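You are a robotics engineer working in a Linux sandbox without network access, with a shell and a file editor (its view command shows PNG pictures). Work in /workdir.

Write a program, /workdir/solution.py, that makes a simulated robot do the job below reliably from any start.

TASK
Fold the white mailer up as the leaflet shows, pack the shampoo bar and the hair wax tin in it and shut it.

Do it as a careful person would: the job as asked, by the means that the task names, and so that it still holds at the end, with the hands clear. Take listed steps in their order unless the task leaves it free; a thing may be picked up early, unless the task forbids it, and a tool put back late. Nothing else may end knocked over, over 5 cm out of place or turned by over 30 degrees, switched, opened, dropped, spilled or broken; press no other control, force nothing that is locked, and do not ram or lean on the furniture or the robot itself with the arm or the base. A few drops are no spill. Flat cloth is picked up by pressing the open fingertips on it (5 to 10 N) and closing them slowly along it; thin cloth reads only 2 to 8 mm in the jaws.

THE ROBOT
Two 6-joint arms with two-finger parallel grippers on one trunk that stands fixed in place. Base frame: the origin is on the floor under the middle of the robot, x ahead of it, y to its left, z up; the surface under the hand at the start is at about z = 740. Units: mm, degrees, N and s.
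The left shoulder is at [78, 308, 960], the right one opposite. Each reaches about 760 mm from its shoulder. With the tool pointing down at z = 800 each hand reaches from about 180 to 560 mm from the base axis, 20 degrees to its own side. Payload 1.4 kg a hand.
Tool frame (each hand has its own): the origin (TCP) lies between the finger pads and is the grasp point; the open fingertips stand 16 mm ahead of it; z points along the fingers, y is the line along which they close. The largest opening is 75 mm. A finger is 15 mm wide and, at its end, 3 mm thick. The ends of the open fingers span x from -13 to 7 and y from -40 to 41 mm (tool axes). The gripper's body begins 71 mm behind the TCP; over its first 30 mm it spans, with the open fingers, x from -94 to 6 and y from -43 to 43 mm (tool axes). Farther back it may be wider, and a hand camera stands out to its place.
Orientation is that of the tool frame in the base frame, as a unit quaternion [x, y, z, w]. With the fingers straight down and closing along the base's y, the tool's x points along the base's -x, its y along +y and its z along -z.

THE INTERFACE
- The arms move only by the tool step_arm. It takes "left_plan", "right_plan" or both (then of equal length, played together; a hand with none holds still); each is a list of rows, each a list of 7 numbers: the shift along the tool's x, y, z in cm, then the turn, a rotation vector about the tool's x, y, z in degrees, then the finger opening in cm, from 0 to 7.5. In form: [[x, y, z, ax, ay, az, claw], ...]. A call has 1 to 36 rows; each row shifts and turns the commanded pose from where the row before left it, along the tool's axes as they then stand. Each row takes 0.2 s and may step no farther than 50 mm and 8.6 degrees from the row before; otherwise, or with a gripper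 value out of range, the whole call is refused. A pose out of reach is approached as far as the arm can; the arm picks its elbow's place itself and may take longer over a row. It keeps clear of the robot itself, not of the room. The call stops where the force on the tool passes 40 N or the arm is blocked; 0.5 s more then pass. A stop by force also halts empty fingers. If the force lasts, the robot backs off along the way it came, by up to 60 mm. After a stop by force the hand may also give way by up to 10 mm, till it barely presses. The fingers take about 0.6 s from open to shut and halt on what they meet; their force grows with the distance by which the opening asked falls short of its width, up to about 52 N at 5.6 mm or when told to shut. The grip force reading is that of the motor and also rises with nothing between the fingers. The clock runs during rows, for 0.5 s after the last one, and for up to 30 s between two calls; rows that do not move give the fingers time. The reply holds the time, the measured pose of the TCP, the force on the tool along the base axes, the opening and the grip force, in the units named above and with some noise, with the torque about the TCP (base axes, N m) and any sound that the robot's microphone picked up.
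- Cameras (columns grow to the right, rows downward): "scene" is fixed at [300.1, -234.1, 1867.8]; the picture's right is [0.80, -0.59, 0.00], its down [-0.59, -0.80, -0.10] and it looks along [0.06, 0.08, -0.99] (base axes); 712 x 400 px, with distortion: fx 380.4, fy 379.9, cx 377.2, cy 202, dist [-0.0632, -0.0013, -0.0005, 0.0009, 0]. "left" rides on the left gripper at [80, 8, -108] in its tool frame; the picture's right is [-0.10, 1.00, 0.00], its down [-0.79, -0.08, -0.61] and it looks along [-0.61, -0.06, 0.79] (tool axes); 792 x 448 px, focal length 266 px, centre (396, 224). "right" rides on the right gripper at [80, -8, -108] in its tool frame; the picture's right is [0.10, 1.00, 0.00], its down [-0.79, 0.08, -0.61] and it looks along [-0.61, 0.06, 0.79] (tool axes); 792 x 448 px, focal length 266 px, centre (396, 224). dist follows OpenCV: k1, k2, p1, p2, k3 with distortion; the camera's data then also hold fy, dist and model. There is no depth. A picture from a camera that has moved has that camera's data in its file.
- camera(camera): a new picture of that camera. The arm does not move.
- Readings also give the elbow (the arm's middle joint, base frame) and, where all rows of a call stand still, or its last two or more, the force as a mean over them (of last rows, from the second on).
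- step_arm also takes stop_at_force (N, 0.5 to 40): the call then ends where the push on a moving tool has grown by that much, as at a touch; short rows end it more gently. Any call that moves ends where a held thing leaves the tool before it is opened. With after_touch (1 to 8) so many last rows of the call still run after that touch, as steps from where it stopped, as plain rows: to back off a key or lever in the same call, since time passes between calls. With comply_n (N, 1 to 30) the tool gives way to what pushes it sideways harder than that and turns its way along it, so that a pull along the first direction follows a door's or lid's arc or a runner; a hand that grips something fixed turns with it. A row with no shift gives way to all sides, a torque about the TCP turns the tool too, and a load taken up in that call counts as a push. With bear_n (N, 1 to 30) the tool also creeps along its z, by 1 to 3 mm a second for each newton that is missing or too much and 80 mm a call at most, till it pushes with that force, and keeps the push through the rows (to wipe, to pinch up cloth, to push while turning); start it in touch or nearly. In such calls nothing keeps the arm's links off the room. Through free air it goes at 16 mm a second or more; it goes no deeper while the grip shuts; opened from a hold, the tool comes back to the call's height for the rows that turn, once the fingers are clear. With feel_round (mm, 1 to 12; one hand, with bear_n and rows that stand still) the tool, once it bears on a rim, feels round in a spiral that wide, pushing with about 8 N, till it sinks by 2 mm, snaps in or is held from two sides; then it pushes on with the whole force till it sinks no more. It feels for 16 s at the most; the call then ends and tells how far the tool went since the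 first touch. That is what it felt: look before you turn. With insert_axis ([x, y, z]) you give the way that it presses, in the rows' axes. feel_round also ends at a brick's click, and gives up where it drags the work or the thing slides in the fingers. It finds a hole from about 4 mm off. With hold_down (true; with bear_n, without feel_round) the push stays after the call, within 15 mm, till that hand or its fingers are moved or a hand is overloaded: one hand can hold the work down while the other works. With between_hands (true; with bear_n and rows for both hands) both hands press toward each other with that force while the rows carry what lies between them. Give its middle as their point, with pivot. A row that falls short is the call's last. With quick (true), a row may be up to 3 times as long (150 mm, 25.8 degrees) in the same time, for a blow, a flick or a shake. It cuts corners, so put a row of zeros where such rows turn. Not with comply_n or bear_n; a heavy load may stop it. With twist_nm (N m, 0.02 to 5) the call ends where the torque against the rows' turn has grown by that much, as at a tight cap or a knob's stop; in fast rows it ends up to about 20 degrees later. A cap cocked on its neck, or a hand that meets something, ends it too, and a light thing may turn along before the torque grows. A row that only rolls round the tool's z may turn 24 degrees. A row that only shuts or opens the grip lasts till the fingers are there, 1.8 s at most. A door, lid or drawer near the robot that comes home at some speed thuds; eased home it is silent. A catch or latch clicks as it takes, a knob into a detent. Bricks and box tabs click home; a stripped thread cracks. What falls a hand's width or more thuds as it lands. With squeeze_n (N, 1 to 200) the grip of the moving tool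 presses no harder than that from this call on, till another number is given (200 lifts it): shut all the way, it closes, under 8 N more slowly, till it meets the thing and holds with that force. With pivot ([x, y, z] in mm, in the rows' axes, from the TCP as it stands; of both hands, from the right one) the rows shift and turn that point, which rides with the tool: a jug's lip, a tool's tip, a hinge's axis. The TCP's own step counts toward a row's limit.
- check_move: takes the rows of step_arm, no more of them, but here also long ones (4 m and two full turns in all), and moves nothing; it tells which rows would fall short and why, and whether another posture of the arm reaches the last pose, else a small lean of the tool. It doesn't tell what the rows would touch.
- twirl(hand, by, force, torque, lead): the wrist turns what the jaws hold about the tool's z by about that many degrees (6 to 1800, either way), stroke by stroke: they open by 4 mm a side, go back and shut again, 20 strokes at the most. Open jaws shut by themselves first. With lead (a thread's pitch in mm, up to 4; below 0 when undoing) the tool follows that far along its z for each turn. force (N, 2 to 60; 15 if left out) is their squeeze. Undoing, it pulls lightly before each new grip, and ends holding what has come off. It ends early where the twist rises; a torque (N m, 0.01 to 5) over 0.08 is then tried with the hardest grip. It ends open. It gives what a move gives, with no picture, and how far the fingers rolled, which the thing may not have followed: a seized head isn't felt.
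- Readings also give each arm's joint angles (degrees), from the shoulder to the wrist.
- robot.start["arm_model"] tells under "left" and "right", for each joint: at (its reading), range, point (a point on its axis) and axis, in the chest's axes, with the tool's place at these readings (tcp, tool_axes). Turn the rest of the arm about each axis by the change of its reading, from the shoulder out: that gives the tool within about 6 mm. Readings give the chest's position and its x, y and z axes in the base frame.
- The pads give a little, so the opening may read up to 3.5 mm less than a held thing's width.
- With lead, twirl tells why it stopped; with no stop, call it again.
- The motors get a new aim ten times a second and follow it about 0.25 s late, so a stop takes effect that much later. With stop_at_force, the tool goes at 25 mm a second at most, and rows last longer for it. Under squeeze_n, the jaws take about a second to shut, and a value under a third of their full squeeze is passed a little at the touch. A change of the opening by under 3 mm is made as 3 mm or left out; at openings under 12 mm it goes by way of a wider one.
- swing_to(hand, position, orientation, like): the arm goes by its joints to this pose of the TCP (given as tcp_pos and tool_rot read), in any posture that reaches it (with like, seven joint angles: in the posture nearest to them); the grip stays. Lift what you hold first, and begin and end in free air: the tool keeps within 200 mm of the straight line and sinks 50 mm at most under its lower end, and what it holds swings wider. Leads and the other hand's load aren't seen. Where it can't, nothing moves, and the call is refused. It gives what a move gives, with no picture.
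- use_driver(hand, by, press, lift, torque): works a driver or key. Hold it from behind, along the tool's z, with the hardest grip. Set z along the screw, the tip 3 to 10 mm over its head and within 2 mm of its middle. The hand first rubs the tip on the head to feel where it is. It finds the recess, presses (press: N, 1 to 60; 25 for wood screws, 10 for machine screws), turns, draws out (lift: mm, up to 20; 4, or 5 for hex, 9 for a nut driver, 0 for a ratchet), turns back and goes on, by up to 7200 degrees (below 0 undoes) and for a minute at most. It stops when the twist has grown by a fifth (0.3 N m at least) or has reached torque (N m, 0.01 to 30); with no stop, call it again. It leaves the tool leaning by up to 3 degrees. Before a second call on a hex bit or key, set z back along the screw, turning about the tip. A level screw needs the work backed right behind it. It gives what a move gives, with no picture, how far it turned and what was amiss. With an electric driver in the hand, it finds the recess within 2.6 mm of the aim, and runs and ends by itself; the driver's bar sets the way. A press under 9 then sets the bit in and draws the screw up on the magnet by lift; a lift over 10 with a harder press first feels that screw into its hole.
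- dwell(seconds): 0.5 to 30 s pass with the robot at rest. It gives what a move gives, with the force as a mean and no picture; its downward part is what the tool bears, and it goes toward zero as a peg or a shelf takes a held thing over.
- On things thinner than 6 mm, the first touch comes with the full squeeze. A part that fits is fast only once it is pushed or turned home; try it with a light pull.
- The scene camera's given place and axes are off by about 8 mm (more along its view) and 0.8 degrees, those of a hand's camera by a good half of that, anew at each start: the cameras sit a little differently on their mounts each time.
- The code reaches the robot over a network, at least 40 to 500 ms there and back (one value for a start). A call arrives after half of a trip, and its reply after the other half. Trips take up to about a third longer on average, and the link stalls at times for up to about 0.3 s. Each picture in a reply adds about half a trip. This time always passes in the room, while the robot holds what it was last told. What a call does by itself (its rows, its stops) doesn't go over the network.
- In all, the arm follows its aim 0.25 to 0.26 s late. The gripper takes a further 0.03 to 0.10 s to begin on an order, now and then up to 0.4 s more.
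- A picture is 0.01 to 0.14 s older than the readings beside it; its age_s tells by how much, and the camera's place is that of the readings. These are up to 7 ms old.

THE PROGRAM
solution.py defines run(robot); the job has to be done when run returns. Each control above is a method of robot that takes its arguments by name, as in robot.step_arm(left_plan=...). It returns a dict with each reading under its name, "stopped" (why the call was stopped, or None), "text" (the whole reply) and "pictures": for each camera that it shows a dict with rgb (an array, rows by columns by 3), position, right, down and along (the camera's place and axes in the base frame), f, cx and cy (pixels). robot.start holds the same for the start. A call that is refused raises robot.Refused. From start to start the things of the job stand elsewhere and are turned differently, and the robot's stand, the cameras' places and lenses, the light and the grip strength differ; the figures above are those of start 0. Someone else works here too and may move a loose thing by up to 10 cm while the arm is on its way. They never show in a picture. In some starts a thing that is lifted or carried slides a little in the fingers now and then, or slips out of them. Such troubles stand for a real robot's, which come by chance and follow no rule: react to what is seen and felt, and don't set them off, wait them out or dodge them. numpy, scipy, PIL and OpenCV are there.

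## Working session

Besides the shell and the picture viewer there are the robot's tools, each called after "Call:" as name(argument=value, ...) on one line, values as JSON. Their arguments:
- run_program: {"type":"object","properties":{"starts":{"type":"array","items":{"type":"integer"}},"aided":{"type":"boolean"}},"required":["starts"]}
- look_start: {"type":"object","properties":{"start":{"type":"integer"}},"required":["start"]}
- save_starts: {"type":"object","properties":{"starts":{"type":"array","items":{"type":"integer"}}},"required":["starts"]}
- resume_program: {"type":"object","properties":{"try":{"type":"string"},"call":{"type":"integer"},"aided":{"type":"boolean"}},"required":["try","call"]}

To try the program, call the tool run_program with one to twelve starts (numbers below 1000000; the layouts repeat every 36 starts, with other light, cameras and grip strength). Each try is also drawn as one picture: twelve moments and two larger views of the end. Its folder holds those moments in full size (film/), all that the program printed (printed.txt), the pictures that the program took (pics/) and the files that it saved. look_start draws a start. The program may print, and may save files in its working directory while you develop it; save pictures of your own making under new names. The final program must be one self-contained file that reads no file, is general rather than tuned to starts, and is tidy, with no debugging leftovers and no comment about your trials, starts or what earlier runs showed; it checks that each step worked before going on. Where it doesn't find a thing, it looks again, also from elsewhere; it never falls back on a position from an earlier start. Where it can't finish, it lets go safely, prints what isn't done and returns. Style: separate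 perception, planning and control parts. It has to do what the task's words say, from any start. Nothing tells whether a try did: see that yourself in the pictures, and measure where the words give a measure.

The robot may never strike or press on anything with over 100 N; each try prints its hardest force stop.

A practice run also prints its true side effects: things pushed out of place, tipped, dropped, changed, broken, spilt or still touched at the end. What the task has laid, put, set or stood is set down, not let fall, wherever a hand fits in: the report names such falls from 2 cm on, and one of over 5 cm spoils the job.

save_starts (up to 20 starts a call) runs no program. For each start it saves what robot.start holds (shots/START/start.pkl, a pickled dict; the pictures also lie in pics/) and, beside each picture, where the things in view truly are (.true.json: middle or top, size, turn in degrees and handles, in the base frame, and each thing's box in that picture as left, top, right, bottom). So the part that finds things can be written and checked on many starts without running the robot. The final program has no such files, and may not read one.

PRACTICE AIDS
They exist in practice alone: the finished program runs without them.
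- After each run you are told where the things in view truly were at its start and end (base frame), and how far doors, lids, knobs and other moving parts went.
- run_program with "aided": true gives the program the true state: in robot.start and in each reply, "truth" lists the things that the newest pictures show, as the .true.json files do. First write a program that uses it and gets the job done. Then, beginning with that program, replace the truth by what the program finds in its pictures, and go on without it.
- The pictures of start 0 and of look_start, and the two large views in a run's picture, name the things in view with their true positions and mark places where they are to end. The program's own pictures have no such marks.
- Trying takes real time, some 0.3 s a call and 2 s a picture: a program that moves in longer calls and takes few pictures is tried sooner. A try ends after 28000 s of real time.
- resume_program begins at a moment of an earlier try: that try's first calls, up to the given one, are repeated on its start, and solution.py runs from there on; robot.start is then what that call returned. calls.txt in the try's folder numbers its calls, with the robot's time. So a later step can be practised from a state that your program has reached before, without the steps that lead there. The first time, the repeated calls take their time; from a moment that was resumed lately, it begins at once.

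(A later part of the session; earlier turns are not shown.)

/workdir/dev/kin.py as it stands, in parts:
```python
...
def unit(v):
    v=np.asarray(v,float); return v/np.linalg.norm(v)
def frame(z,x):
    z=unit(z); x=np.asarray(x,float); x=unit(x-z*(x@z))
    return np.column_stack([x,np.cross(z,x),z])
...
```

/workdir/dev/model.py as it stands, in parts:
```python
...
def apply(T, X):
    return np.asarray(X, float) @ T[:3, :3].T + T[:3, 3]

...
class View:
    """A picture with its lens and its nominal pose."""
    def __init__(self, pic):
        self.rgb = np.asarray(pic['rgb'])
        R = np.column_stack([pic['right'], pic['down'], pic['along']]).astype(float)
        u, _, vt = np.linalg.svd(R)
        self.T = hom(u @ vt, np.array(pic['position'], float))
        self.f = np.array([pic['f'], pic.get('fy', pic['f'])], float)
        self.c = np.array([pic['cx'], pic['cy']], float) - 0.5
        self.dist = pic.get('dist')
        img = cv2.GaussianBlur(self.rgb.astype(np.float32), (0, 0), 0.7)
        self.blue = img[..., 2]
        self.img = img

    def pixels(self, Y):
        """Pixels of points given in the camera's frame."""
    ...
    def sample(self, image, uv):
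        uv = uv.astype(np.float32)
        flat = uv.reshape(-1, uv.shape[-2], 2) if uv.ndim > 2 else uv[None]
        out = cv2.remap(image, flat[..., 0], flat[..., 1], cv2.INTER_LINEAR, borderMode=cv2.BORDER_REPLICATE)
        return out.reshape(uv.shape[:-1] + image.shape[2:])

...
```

View /workdir/tmp/a.png

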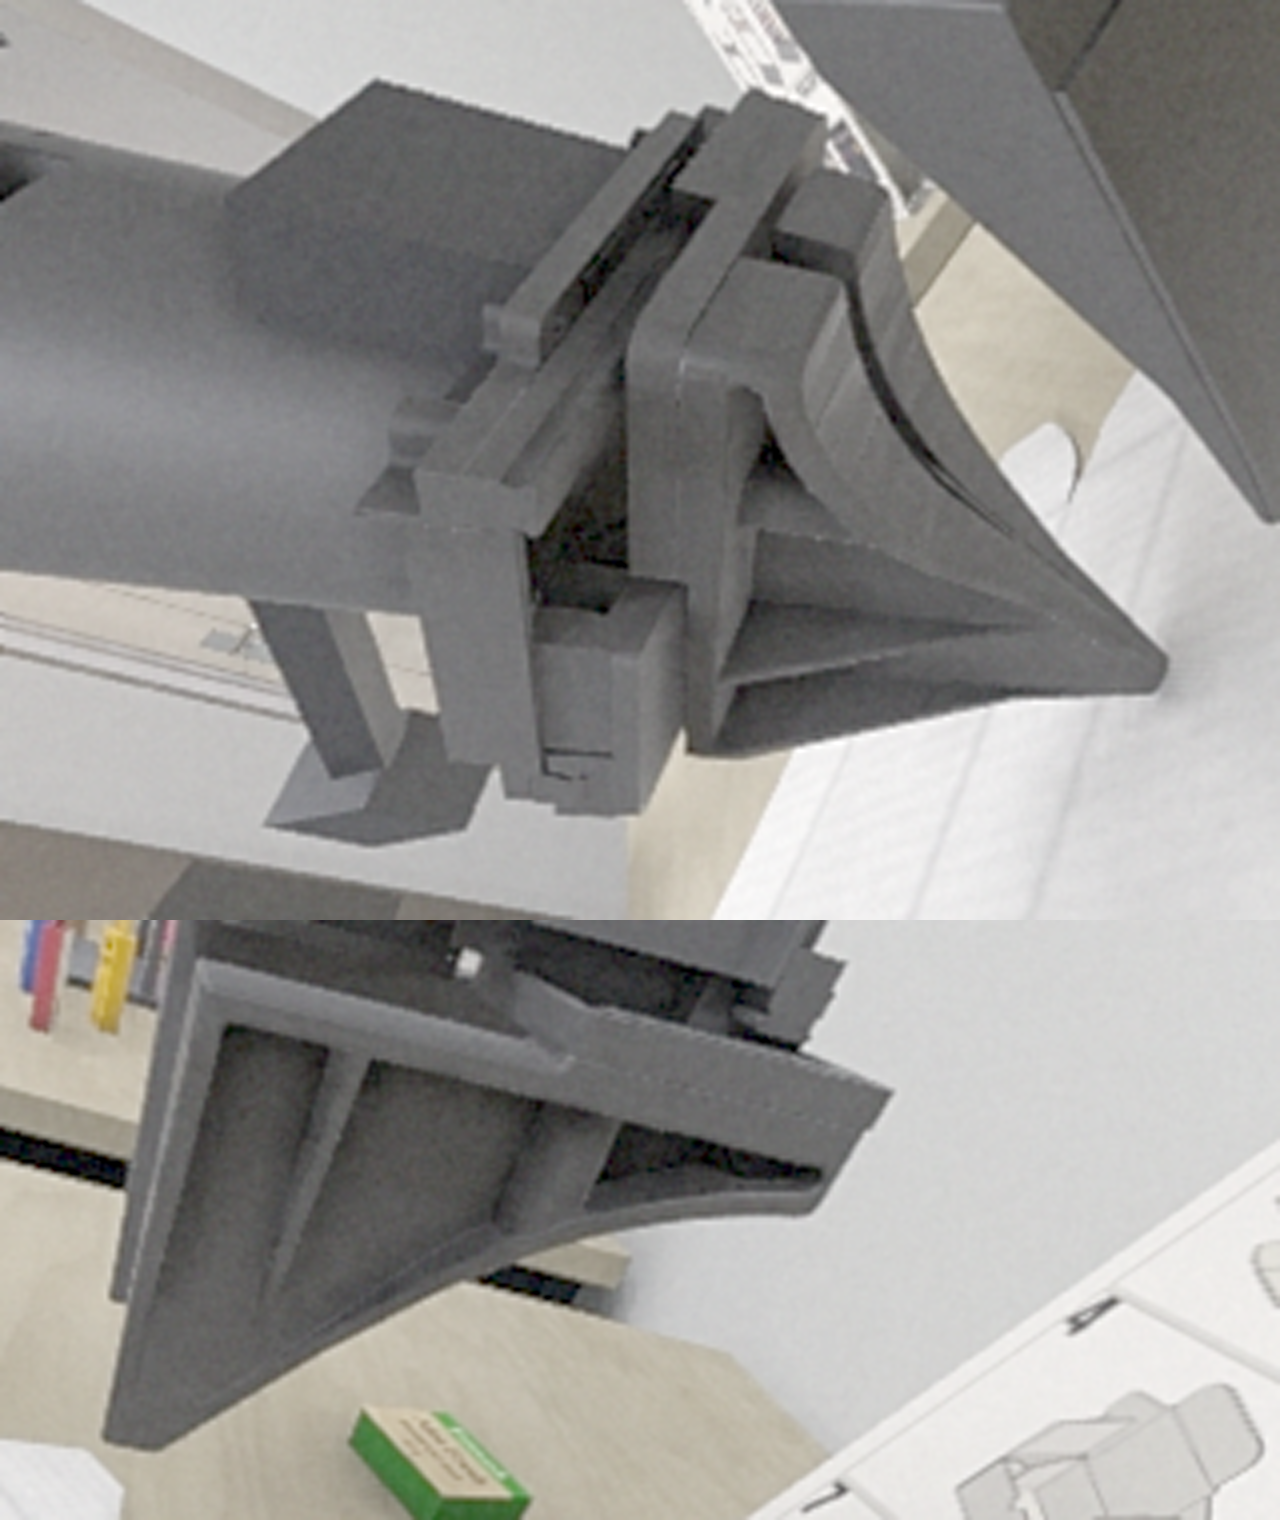

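```bash
cd /workdir; cat > tmp/t.py <<'EOF'
for f in('kin','model'): exec(open(f'dev/{f}.py').read())
import pickle
np.set_printoptions(suppress=True,linewidth=220)
def cam(h):
    sg=1 if h=='left' else -1
    return hom(frame([-0.6092,-0.0596*sg,0.7908],[-0.0974*sg,0.9952,0]),[79.8,7.8*sg,-108.2])
def find_tip(view,uv,up):
    """uv: expected pixel; up: image direction along the finger"""
    side=np.array([-up[1],up[0]]); a=np.arange(-34,22,0.25); b=np.arange(-26,26.01,0.25)
    G=view.sample(view.img.max(2),uv+a[:,None,None]*up+b[None,:,None]*side)
    dark=np.percentile(G[a<-20],8); bright=np.percentile(G[a>8],20)
    if bright<2*dark+10: return None
    M=(G<(dark+np.median(G[a>0]))/2).astype(np.uint8)
    n,lab=cv2.connectedComponents(M); row=lab[np.searchsorted(a,-24)]
    if not row.any(): return None
    M=lab==np.bincount(row[row>0]).argmax(); w=M.sum(1)*0.25
    top=np.nonzero(w>1.5)[0].max()
    if a[top]>18 or w[top-16]>14: return None
    rows=slice(top-10,top-2)
    return uv+a[top]*up+(M[rows]*b).sum()/M[rows].sum()*side
out={}
for h in('left','right'):
    C=cam(h); rows=[]
    for s in range(36):
        r=pickle.load(open(f'shots/{s}/start.pkl','rb')); v=View(r['pictures'][h]); w=r[h+'_gripper_width']; t=[]
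        for sg in(-1,1):
            P=np.array([[7,sg*(w/2+0.8),16],[7,sg*(w/2+0.8),0]]); u=v.pixels(apply(inv(C),P)); t.append(find_tip(v,u[0],unit(u[0]-u[1])))
        if t[0] is None or t[1] is None: continue
        ra=[C[:3,:3]@np.r_[(x-v.c)/v.f,1] for x in t]
        k=np.linalg.lstsq(np.c_[-ra[0],ra[1]],[0,w+1.6,0],rcond=None)[0]
        rows.append(np.r_[C[:3,3]+(k[0]*ra[0]+k[1]*ra[1])/2,w])
    rows=np.array(rows); print(h,len(rows),rows.mean(0).round(2),rows.std(0).round(2)); print(rows[:8].round(1))
EOF
python3 tmp/t.py
```

```text
left 26 [ 6.46  0.35 13.22 74.99] [5.41 2.7  5.43 0.06]
[[ 3.8 -3.4 15.7 75. ]
 [ 7.  -0.9 18.2 75.1]
 [ 5.2  4.6 13.  75. ]
 [-1.5  0.5 16.9 75. ]
 [ 7.8  2.2 13.8 75. ]
 [ 3.1  1.9 20.9 75.1]
 [ 4.2 -1.6 13.2 75. ]
 [ 5.8 -1.2 14.1 74.9]]
right 31 [ 6.67 -0.26 14.3  74.98] [4.77 3.04 4.3  0.06]
[[ 8.2  1.7 12.7 75. ]
 [ 6.6  1.7 12.7 75. ]
 [ 3.4 -1.6 20.  74.9]
 [ 4.2 -0.2 13.8 75. ]
 [14.3 -5.1 11.  75. ]
 [ 0.2 -0.2 13.2 75. ]
 [14.9 -8.1  6.  75.1]
 [10.1  4.3  8.2 74.9]]
```

```bash
cd /workdir; cat > dev/a_geom.py <<'EOF'
"""Folds a roll-end mailer from its flat blank, packs two things in it and shuts it, with two arms."""
import cv2
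import numpy as np
from scipy.spatial.transform import Rotation

HANDS = ('left', 'right')
UP = np.array([0.0, 0.0, 1.0])


# ---------------------------------------------------------------- geometry

def unit(v):
    v = np.asarray(v, float)
    return v / np.linalg.norm(v)


def rotv(v):
    """Rotation matrix of a rotation vector (radians)."""
    x, y, z = v
    a = np.sqrt(x * x + y * y + z * z)
    if a < 1e-12:
        return np.eye(3)
    K = np.array([[0, -z, y], [z, 0, -x], [-y, x, 0]]) / a
    return np.eye(3) + np.sin(a) * K + (1 - np.cos(a)) * K @ K


def logr(R):
    """Rotation vector (radians) of a rotation matrix."""
    v = np.array([R[2, 1] - R[1, 2], R[0, 2] - R[2, 0], R[1, 0] - R[0, 1]]) / 2
    s, c = np.linalg.norm(v), (np.trace(R) - 1) / 2
    if c < -0.9:
        return Rotation.from_matrix(R).as_rotvec()
    return v * (np.arctan2(s, c) / s if s > 1e-9 else 1.0)


def turn(axis, degrees):
    return rotv(unit(axis) * np.radians(degrees))


def frame(z, x):
    """Axes with z as given and x as near to the given one as can be."""
    z = unit(z)
    x = np.asarray(x, float)
    x = unit(x - z * (x @ z))
    return np.column_stack([x, np.cross(z, x), z])


def hom(R=None, t=None):
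    T = np.eye(4)
    if R is not None:
        T[:3, :3] = R
    if t is not None:
        T[:3, 3] = t
    return T


def inv(T):
    return hom(T[:3, :3].T, -T[:3, :3].T @ T[:3, 3])


def apply(T, X):
    return np.asarray(X, float) @ T[:3, :3].T + T[:3, 3]


def blend(A, B, u):
    """The pose at the fraction u of the way from A to B."""
    return hom(A[:3, :3] @ rotv(u * logr(A[:3, :3].T @ B[:3, :3])), A[:3, 3] + u * (B[:3, 3] - A[:3, 3]))


def apart(A, B):
    """Distance (mm) and angle (degrees) between two poses."""
    return np.linalg.norm(A[:3, 3] - B[:3, 3]), np.degrees(np.linalg.norm(logr(A[:3, :3].T @ B[:3, :3])))


def wrap(degrees):
    return (degrees + 180) % 360 - 180


def inside(outline, xy):
    """Which of the points lie in the polygon."""
    P = np.asarray(outline, float)
    Q = np.roll(P, -1, 0)
    x, y = xy[..., 0, None], xy[..., 1, None]
    dy = np.where(Q[:, 1] == P[:, 1], 1e-9, Q[:, 1] - P[:, 1])
    crossed = ((P[:, 1] > y) != (Q[:, 1] > y)) & (x < P[:, 0] + (y - P[:, 1]) * (Q[:, 0] - P[:, 0]) / dy)
    return crossed.sum(-1) % 2 == 1


# ---------------------------------------------------------------- the mailer
# Its frame: origin in the middle of the floor panel, x to its right, y toward the lid, z up.

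CARD = 3.0
TABLE = 740.0


def mirror(points):
    return [(-x, y) for x, y in points][::-1]


def arc(cx, cy, r, first, last, n=5):
    return [(cx + r * np.cos(a), cy + r * np.sin(a)) for a in np.radians(np.linspace(first, last, n))]


def panel_table():
    """name -> (parent, a point of its crease, direction away from the crease, outline), on the flat blank."""
    tuck = [(67.5, 212)] + arc(50.5, 248.7, 17, 0, 90)
    ear = [(80, 54.8), (124, 54.8), (127.3, 58), (127.3, 95.3), (103, 108.7), (80, 110.5)]
    table = {
        'floor': (None, (0, 0), (0, 1), [(83.2, -51.5), (83.2, 51.5), (-83.2, 51.5), (-83.2, -51.5)]),
        'front': ('floor', (0, -51.5), (0, -1),
                  [(-80, -51.5), (-80, -112)] + arc(0, -112, 9.5, 180, 0) + [(80, -112), (80, -51.5)]),
        'back': ('floor', (0, 51.5), (0, 1), [(80, 51.5), (80, 112.5), (-80, 112.5), (-80, 51.5)]),
        'lid': ('back', (0, 112.5), (0, 1), [(72.1, 112.5), (72.1, 212), (-72.1, 212), (-72.1, 112.5)]),
        'tuck': ('lid', (0, 212), (0, 1), tuck + mirror(tuck)),
    }
    sides = {
        'outer': ('floor', 83.2, [(83.2, -53), (144.3, -53), (144.3, 53), (83.2, 53)]),
        'top': ('outer', 144.3, [(144.3, -49), (151.1, -49), (151.1, 49), (144.3, 49)]),
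        'inner': ('top', 151.1, [(151.1, -49), (209.8, -46), (209.8, 46), (151.1, 49)]),
        'backear': ('back', 80, ear),
        'frontear': ('front', 80, [(x, -y) for x, y in ear][::-1]),
        'wing': ('lid', 72.1, [(72.1, 114.5), (85, 117.8), (97, 124.5), (110, 137.5), (123.5, 156),
                               (123.5, 187.5), (72.1, 204)]),
    }
    for tag, s in (('R', 1), ('L', -1)):
        for name, (parent, x, outline) in sides.items():
            table[name + tag] = (parent + tag if parent in sides else parent, (s * x, 0), (s, 0),
                                 outline if s > 0 else mirror(outline))
    return table


PANELS = panel_table()
NAMES = list(PANELS)
FOLDS = NAMES[1:]


def panel_poses(angles):
    """Pose of each panel in the mailer's frame, for crease angles in degrees."""
    poses = {'floor': np.eye(4)}
    for name in FOLDS:
        parent, point, out, _ = PANELS[name]
        R = turn((out[1], -out[0], 0), angles.get(name, 0))
        c = np.array([*point, 0.0])
        poses[name] = poses[parent] @ hom(R, c - R @ c)
    return poses


def carried_by(name):
    """The panel and all that hang on it."""
    return [name] + [m for child in FOLDS if PANELS[child][0] == name for m in carried_by(child)]


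# ---------------------------------------------------------------- the arms

def slab(x0, x1, y0, y1, z):
    return [(x, y, z) for x in (x0, x1) for y in (y0, y1)]


def hand_hulls(hand, opening):
    """Corners of convex pieces that make up a hand, in its tool frame."""
    cuts = [slab(-1, 7, 0, 1.6, 16), slab(-21, 7, 0, 6, -10), slab(-40, 7, 0, 16, -32),
            slab(-62, 7, 0, 23, -47), slab(-90, 7, 0, 23, -53), slab(-90, 7, 0, 23, -70)]
    hulls = [(np.array(a + b) + [0, opening / 2, 0]) * [1, s, 1] for s in (1, -1) for a, b in zip(cuts, cuts[1:])]
    hulls.append(np.array(slab(-94, 7, -43, 43, -62) + slab(-94, 7, -43, 43, -95)))
    hulls.append(np.array([(x, y, z) for x, y in arc(-44, 0, 33, 0, 315, 8) for z in (-95, -200)]))
    y = 8 if hand == 'left' else -8
    hulls.append(np.array(slab(-15, 80, y - 7, y + 7, -112) + slab(-15, 80, y - 7, y + 7, -128)))
    hulls.append(np.array(slab(72, 104, y - 15, y + 15, -102) + slab(72, 104, y - 15, y + 15, -134)))
    return [h.astype(float) for h in hulls]


def camera_mount(hand):
    s = 1 if hand == 'left' else -1
    return hom(frame([-0.6092, -0.0596 * s, 0.7908], [-0.0974 * s, 0.9952, 0]), [79.8, 7.8 * s, -108.2])


class Chain:
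    """Kinematics of one arm; angles in radians, without the joint that does not move."""
    MOVING = [0, 1, 3, 4, 5, 6]

    def __init__(self, start, hand):
        model = start['arm_model'][hand]
        chest = np.array(start['chest position'], float)
        self.at = np.radians(model['at'])[self.MOVING]
        self.limits = np.radians(model['range'])[self.MOVING]
        self.points = np.array(model['point'])[self.MOVING] + chest
        self.axes = np.array([unit(a) for a in np.array(model['axis'])[self.MOVING]])
        x, _, z = model['tool_axes']
        self.tool = hom(frame(z, x), np.array(model['tcp']) + chest)

    def links(self, q):
        """Pose of the tool, and a point and the direction of each joint's axis."""
        R, t = np.eye(3), np.zeros(3)
        points, axes = np.empty((6, 3)), np.empty((6, 3))
        for i in range(6):
            points[i], axes[i] = R @ self.points[i] + t, R @ self.axes[i]
            R = R @ rotv(self.axes[i] * (q[i] - self.at[i]))
            t = points[i] - R @ self.points[i]
        return hom(R, t) @ self.tool, points, axes

    def forward(self, q):
        return self.links(q)[0]

    def jacobian(self, q):
        T, points, axes = self.links(q)
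        return np.vstack([np.cross(axes, T[:3, 3] - points).T, axes.T])

    def solve(self, goal, q, steps=40):
        """Joint angles for a pose, from a guess, and what is left of the error (mm)."""
        for _ in range(steps):
            T, points, axes = self.links(q)
            e = np.r_[goal[:3, 3] - T[:3, 3], 200 * logr(goal[:3, :3] @ T[:3, :3].T)]
            if e @ e < 0.01:
                break
            J = np.vstack([np.cross(axes, T[:3, 3] - points).T, 200 * axes.T])
            dq = np.linalg.solve(J.T @ J + 25 * np.eye(6), J.T @ e)
            q = np.clip(q + dq * min(1, 0.3 / np.abs(dq).max()), *self.limits.T)
        return q, np.linalg.norm(e)

    def margin(self, q):
        """Degrees that are left to the nearest joint limit."""
        return np.degrees(min((q - self.limits[:, 0]).min(), (self.limits[:, 1] - q).min()))


class Reading:
    """What a reply tells about one arm."""

    def __init__(self, reply, hand):
        self.pose = hom(Rotation.from_quat(reply[hand + '_tool_rot']).as_matrix(), reply[hand + '_tcp_pos'])
        self.q = np.radians(reply[hand + '_joint angles'])[Chain.MOVING]
        self.opening = float(reply[hand + '_gripper_width'])
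        self.force = np.array(reply[hand + '_force'], float)

EOF
cat > dev/b_percept.py <<'EOF'

# ---------------------------------------------------------------- perception

class View:
    """One picture, with its lens and the arms' readings at that time."""

    def __init__(self, name, picture, readings):
        self.name, self.readings = name, readings
        self.nominal = hom(frame(picture['along'], picture['right']), picture['position'])
        self.f = np.array([picture['f'], picture.get('fy', picture['f'])], float)
        self.c = np.array([picture['cx'], picture['cy']], float) - 0.5
        self.dist = picture.get('dist')
        self.rgb = cv2.GaussianBlur(np.asarray(picture['rgb'], np.float32), (0, 0), 0.7)
        self.blue = np.ascontiguousarray(self.rgb[..., 2])

    def pixels(self, Y):
        """Pixels of points that are given in the camera's frame."""
        xy = Y[..., :2] / np.maximum(Y[..., 2:], 1.0)
        if self.dist is not None:
            k1, k2, p1, p2, k3 = self.dist
            x, y = xy[..., 0], xy[..., 1]
            r2 = np.minimum(x * x + y * y, 2.5)
            s = 1 + r2 * (k1 + r2 * (k2 + r2 * k3))
            xy = np.stack([x * s + 2 * p1 * x * y + p2 * (r2 + 2 * x * x),
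                           y * s + p1 * (r2 + 2 * y * y) + 2 * p2 * x * y], -1)
        return xy * self.f + self.c

    def within(self, uv, margin=3):
        h, w = self.blue.shape
        u, v = uv[..., 0], uv[..., 1]
        return (u > margin) & (u < w - 1 - margin) & (v > margin) & (v < h - 1 - margin)

    @staticmethod
    def sample(image, uv):
        grid = np.clip(uv, -1e4, 1e4).astype(np.float32).reshape(-1, uv.shape[-2], 2)
        values = cv2.remap(image, grid[..., 0], grid[..., 1], cv2.INTER_LINEAR, borderMode=cv2.BORDER_REPLICATE)
        return values.reshape(uv.shape[:-1] + image.shape[2:])


def find_fingertip(view, uv, up):
    """Pixel of the end of a dark finger that points along 'up' and is expected at uv, or None."""
    side = np.array([-up[1], up[0]])
    a, b = np.arange(-40, 28, 0.25), np.arange(-30, 30.1, 0.25)
    grey = view.sample(view.rgb.max(2), uv + a[:, None, None] * up + b[None, :, None] * side)
    dark = np.percentile(grey[a < -26], 8)
    if np.percentile(grey[a > 14], 10) < 1.6 * dark + 10:
        return None
    labels = cv2.connectedComponents((grey < (dark + np.percentile(grey[a > 0], 35)) / 2).astype(np.uint8))[1]
    root = labels[np.searchsorted(a, -30)]
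    if not root.any():
        return None
    finger = labels == np.bincount(root[root > 0]).argmax()
    width = finger.sum(1) * 0.25
    end = np.nonzero(width > 1.5)[0].max()
    if a[end] > 24 or end < 40 or width[end - 16] > 14:
        return None
    last = finger[end - 10:end - 2]
    return uv + a[end] * up + (last * b).sum() / last.sum() * side


def edge_samples(step=5.0):
    """Points along the panels' borders: place, outward direction, panel, and the panel across a crease or -1."""
    rows = []
    for name, (parent, _, _, outline) in PANELS.items():
        corners = np.array(outline, float)
        joined = [m for m in NAMES if m == parent or PANELS[m][0] == name]
        for a, b in zip(corners, np.roll(corners, -1, 0)):
            d = unit(b - a)
            out = np.array([d[1], -d[0]])
            n = max(1, round(np.linalg.norm(b - a) / step))
            for u in (np.arange(n) + 0.5) / n:
                p = a + u * (b - a)
                across = [NAMES.index(m) for m in joined if inside(PANELS[m][3], p + 0.5 * out)]
                rows.append([*p, 0, *out, 0, NAMES.index(name), across[0] if across else -1])
    rows = np.array(rows)
    return rows[:, :3], rows[:, 3:6], rows[:, 6].astype(int), rows[:, 7].astype(int)


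EDGE_AT, EDGE_OUT, EDGE_PANEL, EDGE_ACROSS = edge_samples()
MOVES_WITH = np.array([[m in carried_by(f) for f in FOLDS] for m in NAMES])


def first_panel(poses, eye, points, skip):
    """For rays from the eye through the points: where each first meets a panel (1 at the point), else inf."""
    nearest = np.full(len(points), np.inf)
    for i, name in enumerate(NAMES):
        back = inv(poses[i])
        e, d = apply(back, eye), (points - eye) @ back[:3, :3].T
        t = (np.copysign(CARD / 2, e[2]) - e[2]) / np.where(np.abs(d[:, 2]) < 1e-9, 1e-9, d[:, 2])
        hit = (t > 0) & (skip != i) & inside(PANELS[name][3], e[:2] + t[:, None] * d[:, :2])
        nearest = np.where(hit, np.minimum(nearest, t), nearest)
    return nearest


class Outline:
    """The mailer's edges as a camera should see them."""

    def __init__(self, view, camera, box, angles, hidden):
        local = panel_poses(angles)
        self.poses = poses = np.array([box @ local[n] for n in NAMES])
        eye = camera[:3, 3]
        R, t = poses[EDGE_PANEL, :3, :3], poses[EDGE_PANEL, :3, 3]
        height = ((eye - poses[:, :3, 3]) * poses[:, :3, 2]).sum(1)
        face = np.sign(height)
        normal = R[:, :, 2] * face[EDGE_PANEL, None]
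        X = np.einsum('nij,nj->ni', R, EDGE_AT) + t + normal * CARD / 2
        out = np.einsum('nij,nj->ni', R, EDGE_OUT)
        ray = X - eye
        distance = np.linalg.norm(ray, axis=1)
        ray /= distance[:, None]
        to_camera = inv(camera)
        Y = apply(to_camera, X)
        uv = view.pixels(Y)
        tangent = view.pixels(apply(to_camera, X + 0.5 * np.cross(normal, out))) - uv
        n = tangent[:, ::-1] * [1, -1] / (np.linalg.norm(tangent, axis=1, keepdims=True) + 1e-9)
        spread = ((view.pixels(apply(to_camera, X + 0.5 * out)) - uv) * n).sum(1) * 2
        n *= np.sign(spread)[:, None]
        cut = EDGE_ACROSS < 0
        keep = (Y[:, 2] > 25) & view.within(uv) & (np.abs(spread) > 0.12) & ((normal * ray).sum(1) < -0.15)
        keep &= cut | (face[EDGE_ACROSS] != face[EDGE_PANEL])
        keep &= view.sample(hidden, uv) > distance
        k = np.nonzero(keep)[0]
        own = EDGE_PANEL[k]
        lean = (3.0 / np.abs(spread[k]))[:, None] * out[k]
        free = first_panel(poses, eye, X[k] - np.minimum(1, 3 / np.linalg.norm(lean, axis=1))[:, None] * lean, own)
        beyond = first_panel(poses, eye, X[k] + 1.5 * lean, own)
        seen = free > 1 - 2.0 / distance[k]
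        core = cut[k] & (-(out[k] * ray[k]).sum(1) * CARD * view.f[0] / distance[k] > 1.2)
        clear = np.isinf(beyond)
        level = np.abs(beyond - 1) * distance[k] < 2.0
        use = seen & (clear | ((beyond > 1) & ~level))
        k = k[use]
        self.index, self.panel = k, EDGE_PANEL[k]
        self.X, self.Y, self.uv, self.n = X[k], Y[k], uv[k], n[k]
        self.falls = (clear | core)[use]

    def evidence(self, view, reach):
        """Offsets across the edges (px) and how much each looks like the border of white card."""
        s = np.arange(-reach - 3, reach + 3.1, 0.5)
        line = view.sample(view.blue, self.uv[:, None] + s[None, :, None] * self.n[:, None])
        drop = (line[:, 4:-8] - line[:, 8:-4]) / (line[:, 4:-8] + 10)
        white = np.percentile(view.blue, 97)
        card = np.clip((np.minimum(line[:, 1:-11], line[:, 3:-9]) / white - 0.3) / 0.2, 0, 1)
        return s[6:-6], card * np.where(self.falls[:, None], drop, np.abs(drop))

    def match(self, view, reach):
        """For each edge point: the offset of the edge in the picture (px), and whether there is one."""
        s, strength = self.evidence(view, reach)
        peak = np.zeros(strength.shape, bool)
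        peak[:, 1:-1] = (strength[:, 1:-1] >= strength[:, :-2]) & (strength[:, 1:-1] > strength[:, 2:])
        peak &= strength > np.where(self.falls, 0.06, 0.035)[:, None]
        score = peak * np.minimum(strength, 0.2) * np.exp(-0.5 * (s / (0.7 * reach)) ** 2)
        i, k = np.arange(len(score)), np.clip(score.argmax(1), 1, len(s) - 2)
        a, b, c = strength[i, k - 1], strength[i, k], strength[i, k + 1]
        return s[k] + 0.5 * np.clip(0.5 * (a - c) / np.minimum(a - 2 * b + c, -1e-6), -1, 1), score[i, k] > 0


class Belief:
    """Joint estimate of the arms' and cameras' errors, the mailer's pose and its crease angles."""
    ARM = np.r_[np.radians([0.5, 0.5, 0.7, 2.5, 2.0, 3.0] + [0.4] * 6 + [0.7] * 4), 8, 8, 3,
                np.radians([0.45] * 3), 3, 3, 6]
    SCENE = np.r_[np.radians([0.8] * 3), 8, 8, 16]
    JITTER = np.r_[np.radians([0.15] * 3), 0.6, 0.6, 0.6]
    PART = {'left': slice(0, 25), 'right': slice(25, 50), 'scene': slice(50, 56)}
    BOX, ANGLES = slice(56, 62), slice(62, 62 + len(FOLDS))
    TIP_CORNER = np.array([6.0, 0.8, 15.0])

    def __init__(self, chains):
        self.chains = chains
        box = np.r_[500, 500, 0.5, 0.001, 0.001, 3]
        self.P = np.diag(np.r_[self.ARM, self.ARM, self.SCENE, box, [0.1] * len(FOLDS)] ** 2)
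        self.x = np.zeros(len(self.P))
        self.x[self.BOX][2] = TABLE + CARD / 2

    def tool(self, hand, pose, q, x=None):
        """Where a hand truly is when it reads this pose and these joint angles."""
        e, chain = (self.x if x is None else x)[self.PART[hand]], self.chains[hand]
        T, points, axes = chain.links(q)
        dq = e[:6] + e[6:12] * (q - np.radians([0, 45, 90, 45, 90, 0]))
        dq[1:5] += e[12:16] * np.cross(axes, T[:3, 3] - points)[1:5, 2] / 300
        return hom(t=e[16:19]) @ chain.forward(q + dq) @ inv(T) @ pose

    def reading_for(self, hand, goal, q):
        """The pose that a hand has to read to be truly at the goal, its joint angles, and the shortfall."""
        pose = goal
        for _ in range(3):
            q, short = self.chains[hand].solve(pose, q)
            pose = goal @ inv(self.tool(hand, pose, q)) @ pose
        q, short = self.chains[hand].solve(pose, q)
        return pose, q, short

    def mount(self, name, x):
        e = x[self.PART[name]][-6:]
        return hom(rotv(e[:3]), e[3:])

    def camera(self, view, x=None):
        x = self.x if x is None else x
        if view.name == 'scene':
            return view.nominal @ self.mount('scene', x)
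        reading = view.readings[view.name]
        return self.tool(view.name, reading.pose, reading.q, x) @ camera_mount(view.name) @ self.mount(view.name, x)

    def box(self, x=None):
        b = (self.x if x is None else x)[self.BOX]
        return hom(rotv([b[3], b[4], 0]) @ rotv([0, 0, b[5]]), b[:3])

    def angles(self, x=None):
        return dict(zip(FOLDS, (self.x if x is None else x)[self.ANGLES]))

    def reset(self, i, value, sigma):
        self.P[i, :] = self.P[:, i] = 0
        self.x[i], self.P[i, i] = value, sigma ** 2

    def place_box(self, x, y, yaw, sigma, sigma_yaw):
        i = self.BOX.start
        self.reset(i, x, sigma)
        self.reset(i + 1, y, sigma)
        self.reset(i + 5, np.radians(yaw), np.radians(sigma_yaw))

    def loosen_box(self, sigma, sigma_yaw):
        i = self.BOX.start + np.array([0, 1, 5])
        self.P[i, i] += np.array([sigma, sigma, np.radians(sigma_yaw)]) ** 2

    def expect(self, sigma, **angles):
        for name, value in angles.items():
            self.reset(self.ANGLES.start + FOLDS.index(name), value, sigma)

    def correct(self, J, residual, sigma):
        gain = self.P @ J.T @ np.linalg.inv(J @ self.P @ J.T + sigma ** 2 * np.eye(len(J)))
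        self.x = self.x + gain @ residual
        self.P = self.P - gain @ J @ self.P
        self.P = (self.P + self.P.T) / 2

    def derivative(self, function, part):
        """Numeric derivative of a function of the state, for one part of the state."""
        at = function(self.x)
        J = np.zeros((len(at), len(self.x)))
        for i in range(part.start, part.stop):
            x = self.x.copy()
            x[i] += 1e-4
            J[:, i] = (function(x) - at) / 1e-4
        return at, J

    def see_fingertips(self, view):
        """Ties a hand's camera to its open fingertips; tells whether both were found."""
        hand = view.name
        tips = np.array([(self.TIP_CORNER + [0, view.readings[hand].opening / 2, 0]) * [1, s, 1] for s in (-1, 1)])

        def project(x, points=tips):
            return view.pixels(apply(inv(camera_mount(hand) @ self.mount(hand, x)), points)).ravel()

        ends, roots = project(self.x).reshape(2, 2), project(self.x, tips - [0, 0, 16]).reshape(2, 2)
        found = [find_fingertip(view, e, unit(e - r)) for e, r in zip(ends, roots)]
        if found[0] is None or found[1] is None:
            return False
        at, J = self.derivative(project, self.PART[hand])
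        residual = np.concatenate(found) - at
        if residual @ np.linalg.solve(J @ self.P @ J.T + np.eye(4), residual) > 25:
            return False
        self.correct(J, residual, 0.5)
        return True

    def robot_depth(self, view, camera):
        """For each pixel the distance of the nearest piece of a hand or forearm, with some room round it."""
        depth = np.full(view.blue.shape, 1e6, np.float32)
        pieces = []
        for hand, reading in view.readings.items():
            T = inv(camera) @ self.tool(hand, reading.pose, reading.q)
            hulls = hand_hulls(hand, reading.opening)
            pieces += [apply(T, h) for h in (hulls[:-2] if hand == view.name else hulls)]
            if hand != view.name:
                joints = apply(inv(camera), self.chains[hand].links(reading.q)[1])
                ball = 45 * np.array([[1, 0, 0], [0, 1, 0], [0.7, 0.7, 0], [0.7, -0.7, 0]])
                ball = np.vstack([ball, -ball])
                pieces += [np.vstack([a + ball, b + ball]) for a, b in zip(joints[1:], joints[2:])]
        for Y in sorted(pieces, key=lambda p: -np.linalg.norm(p, axis=1).min()):
            if (Y[:, 2] > 15).sum() > 2:
                hull = cv2.convexHull(np.clip(view.pixels(Y[Y[:, 2] > 15]), -5e3, 5e3).astype(np.int32))
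                cv2.fillConvexPoly(depth, hull, float(np.linalg.norm(Y, axis=1).min()))
        return cv2.erode(depth, np.ones((9, 9), np.uint8))

    def edge_jacobians(self, view, camera, edges, x):
        """How the edge points move across their edges with the camera's pose and with the mailer's state."""
        Y = edges.Y
        g = np.stack([((view.pixels(Y + 0.1 * d) - edges.uv) * edges.n).sum(1) * 10 for d in np.eye(3)], 1)
        by_camera = -np.hstack([np.cross(Y, g), g])
        g = g @ camera[:3, :3].T
        by_state = np.zeros((len(Y), len(x)))
        by_state[:, self.BOX] = np.hstack([g, np.cross(edges.X - x[self.BOX][:3], g)])
        for j, name in enumerate(FOLDS):
            _, point, out, _ = PANELS[name]
            T = edges.poses[j + 1]
            swing = np.cross(T[:3, :3] @ [out[1], -out[0], 0], edges.X - apply(T, [*point, 0]))
            by_state[:, self.ANGLES.start + j] = np.radians((swing * g).sum(1)) * MOVES_WITH[edges.panel, j]
        return by_camera, by_state

    def see_mailer(self, view, reaches=(10, 6, 4, 3, 3), least=0.55):
        """Fits the mailer's edges in a picture; returns the share of them that were found, by panel and in all."""
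        n = len(self.x)
        base = self.camera(view)

        def shift(x):
            D = inv(base) @ self.camera(view, x)
            return np.r_[logr(D[:3, :3]), D[:3, 3]]

        link = self.derivative(shift, self.PART[view.name])[1]
        prior = np.zeros((n + 6, n + 6))
        prior[:n, :n] = np.linalg.inv(self.P)
        prior[n:, n:] = np.diag(self.JITTER ** -2.0)
        start = np.r_[self.x, np.zeros(6)]
        z = start.copy()
        for reach in reaches:
            camera = self.camera(view, z[:n]) @ hom(rotv(z[n:n + 3]), z[n + 3:])
            edges = Outline(view, camera, self.box(z[:n]), self.angles(z[:n]), self.robot_depth(view, camera))
            if len(edges.index) < 12:
                return {'all': 0.0}
            offset, found = edges.match(view, reach)
            by_camera, by_state = self.edge_jacobians(view, camera, edges, z[:n])
            J = np.hstack([by_state + by_camera @ link, by_camera])
            step = np.zeros(n + 6)
            for i in range(6):
                scale = max(0.7, reach / (2.0 + i))
                w = found / (1 + ((offset - J @ step) / scale) ** 2) ** (1 if i < 2 else 2) / max(1, reach / 4) ** 2
                information = prior + (J * w[:, None]).T @ J
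                step = np.linalg.solve(information, (J * w[:, None]).T @ offset - prior @ (z - start))
            z += step
        good = found & (np.abs(offset - J @ step) < 1.5)
        shares = {NAMES[i]: good[edges.panel == i].mean() for i in set(edges.panel) if (edges.panel == i).sum() > 3}
        shares['all'] = good.mean() if good.sum() > 20 else 0.0
        if shares['all'] >= least:
            self.x, self.P = z[:n], np.linalg.inv(information)[:n, :n]
            self.P = (self.P + self.P.T) / 2
        return shares

EOF
cat > dev/dbg.py <<'EOF'
def draw(B,view,s=1,hands=True,pts=False,flip=True):
    img=cv2.resize(np.clip(view.rgb[:,:,::-1],0,255).astype('uint8'),None,fx=s,fy=s,interpolation=cv2.INTER_CUBIC)
    Tc=B.camera(view)
    def line(a,b,col):
        if a[2]>20 and b[2]>20:
            u=np.clip((view.pixels(np.array([a,b]))+0.5)*s-0.5,-9000,9000)
            cv2.line(img,tuple((u[0]*16).astype(int).tolist()),tuple((u[1]*16).astype(int).tolist()),col,1,cv2.LINE_AA,4)
    if pts:
        e=Outline(view,Tc,B.box(),B.angles(),B.robot_depth(view,Tc))
        if len(e.uv):
          off,fd=e.match(view,3)
          for u,f,o,g in zip(e.uv,e.falls,off,fd):
            cv2.circle(img,tuple((((u+0.5)*s-0.5)*16).astype(int).tolist()),20,((0,200,0) if f else (255,120,0)) if g and abs(o)<1.5 else (0,0,255),-1,cv2.LINE_AA,4)
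    else:
      PP=panel_poses(B.angles())
      for n in NAMES:
        T=inv(Tc)@B.box()@PP[n]; P=np.array([[x,y,0] for x,y in PANELS[n][3]],float)
        P[:,2]=1.5*np.sign(inv(T)[2,3]); Y=apply(T,P)
        for a,b in zip(Y,np.roll(Y,-1,0)): line(a,b,(0,0,255))
    if hands:
      for h,r in view.readings.items():
        T=inv(Tc)@B.tool(h,r.pose,r.q)
        for H in hand_hulls(h,r.opening)[:None if h!=view.name else 11]:
            Y=apply(T,H)
            if (Y[:,2]>15).all():
                hull=cv2.convexHull((((view.pixels(Y)+0.5)*s-0.5)*16).astype(np.int32)); cv2.polylines(img,[hull],True,(0,255,255),1,cv2.LINE_AA,4)
    return img[::-1,::-1].copy() if flip and view.name!='scene' else img
def tile(ims,f='tmp/a.png',cols=2,w=1584):
    ims=[cv2.resize(i,(ims[0].shape[1],ims[0].shape[0])) for i in ims]
    while len(ims)%cols: ims.append(np.zeros_like(ims[0]))
    im=np.vstack([np.hstack(ims[i:i+cols]) for i in range(0,len(ims),cols)])
    s=min(1,w/im.shape[1]); cv2.imwrite(f,cv2.resize(im,None,fx=s,fy=s,interpolation=cv2.INTER_AREA))
EOF
echo ok
```

```text
ok
```

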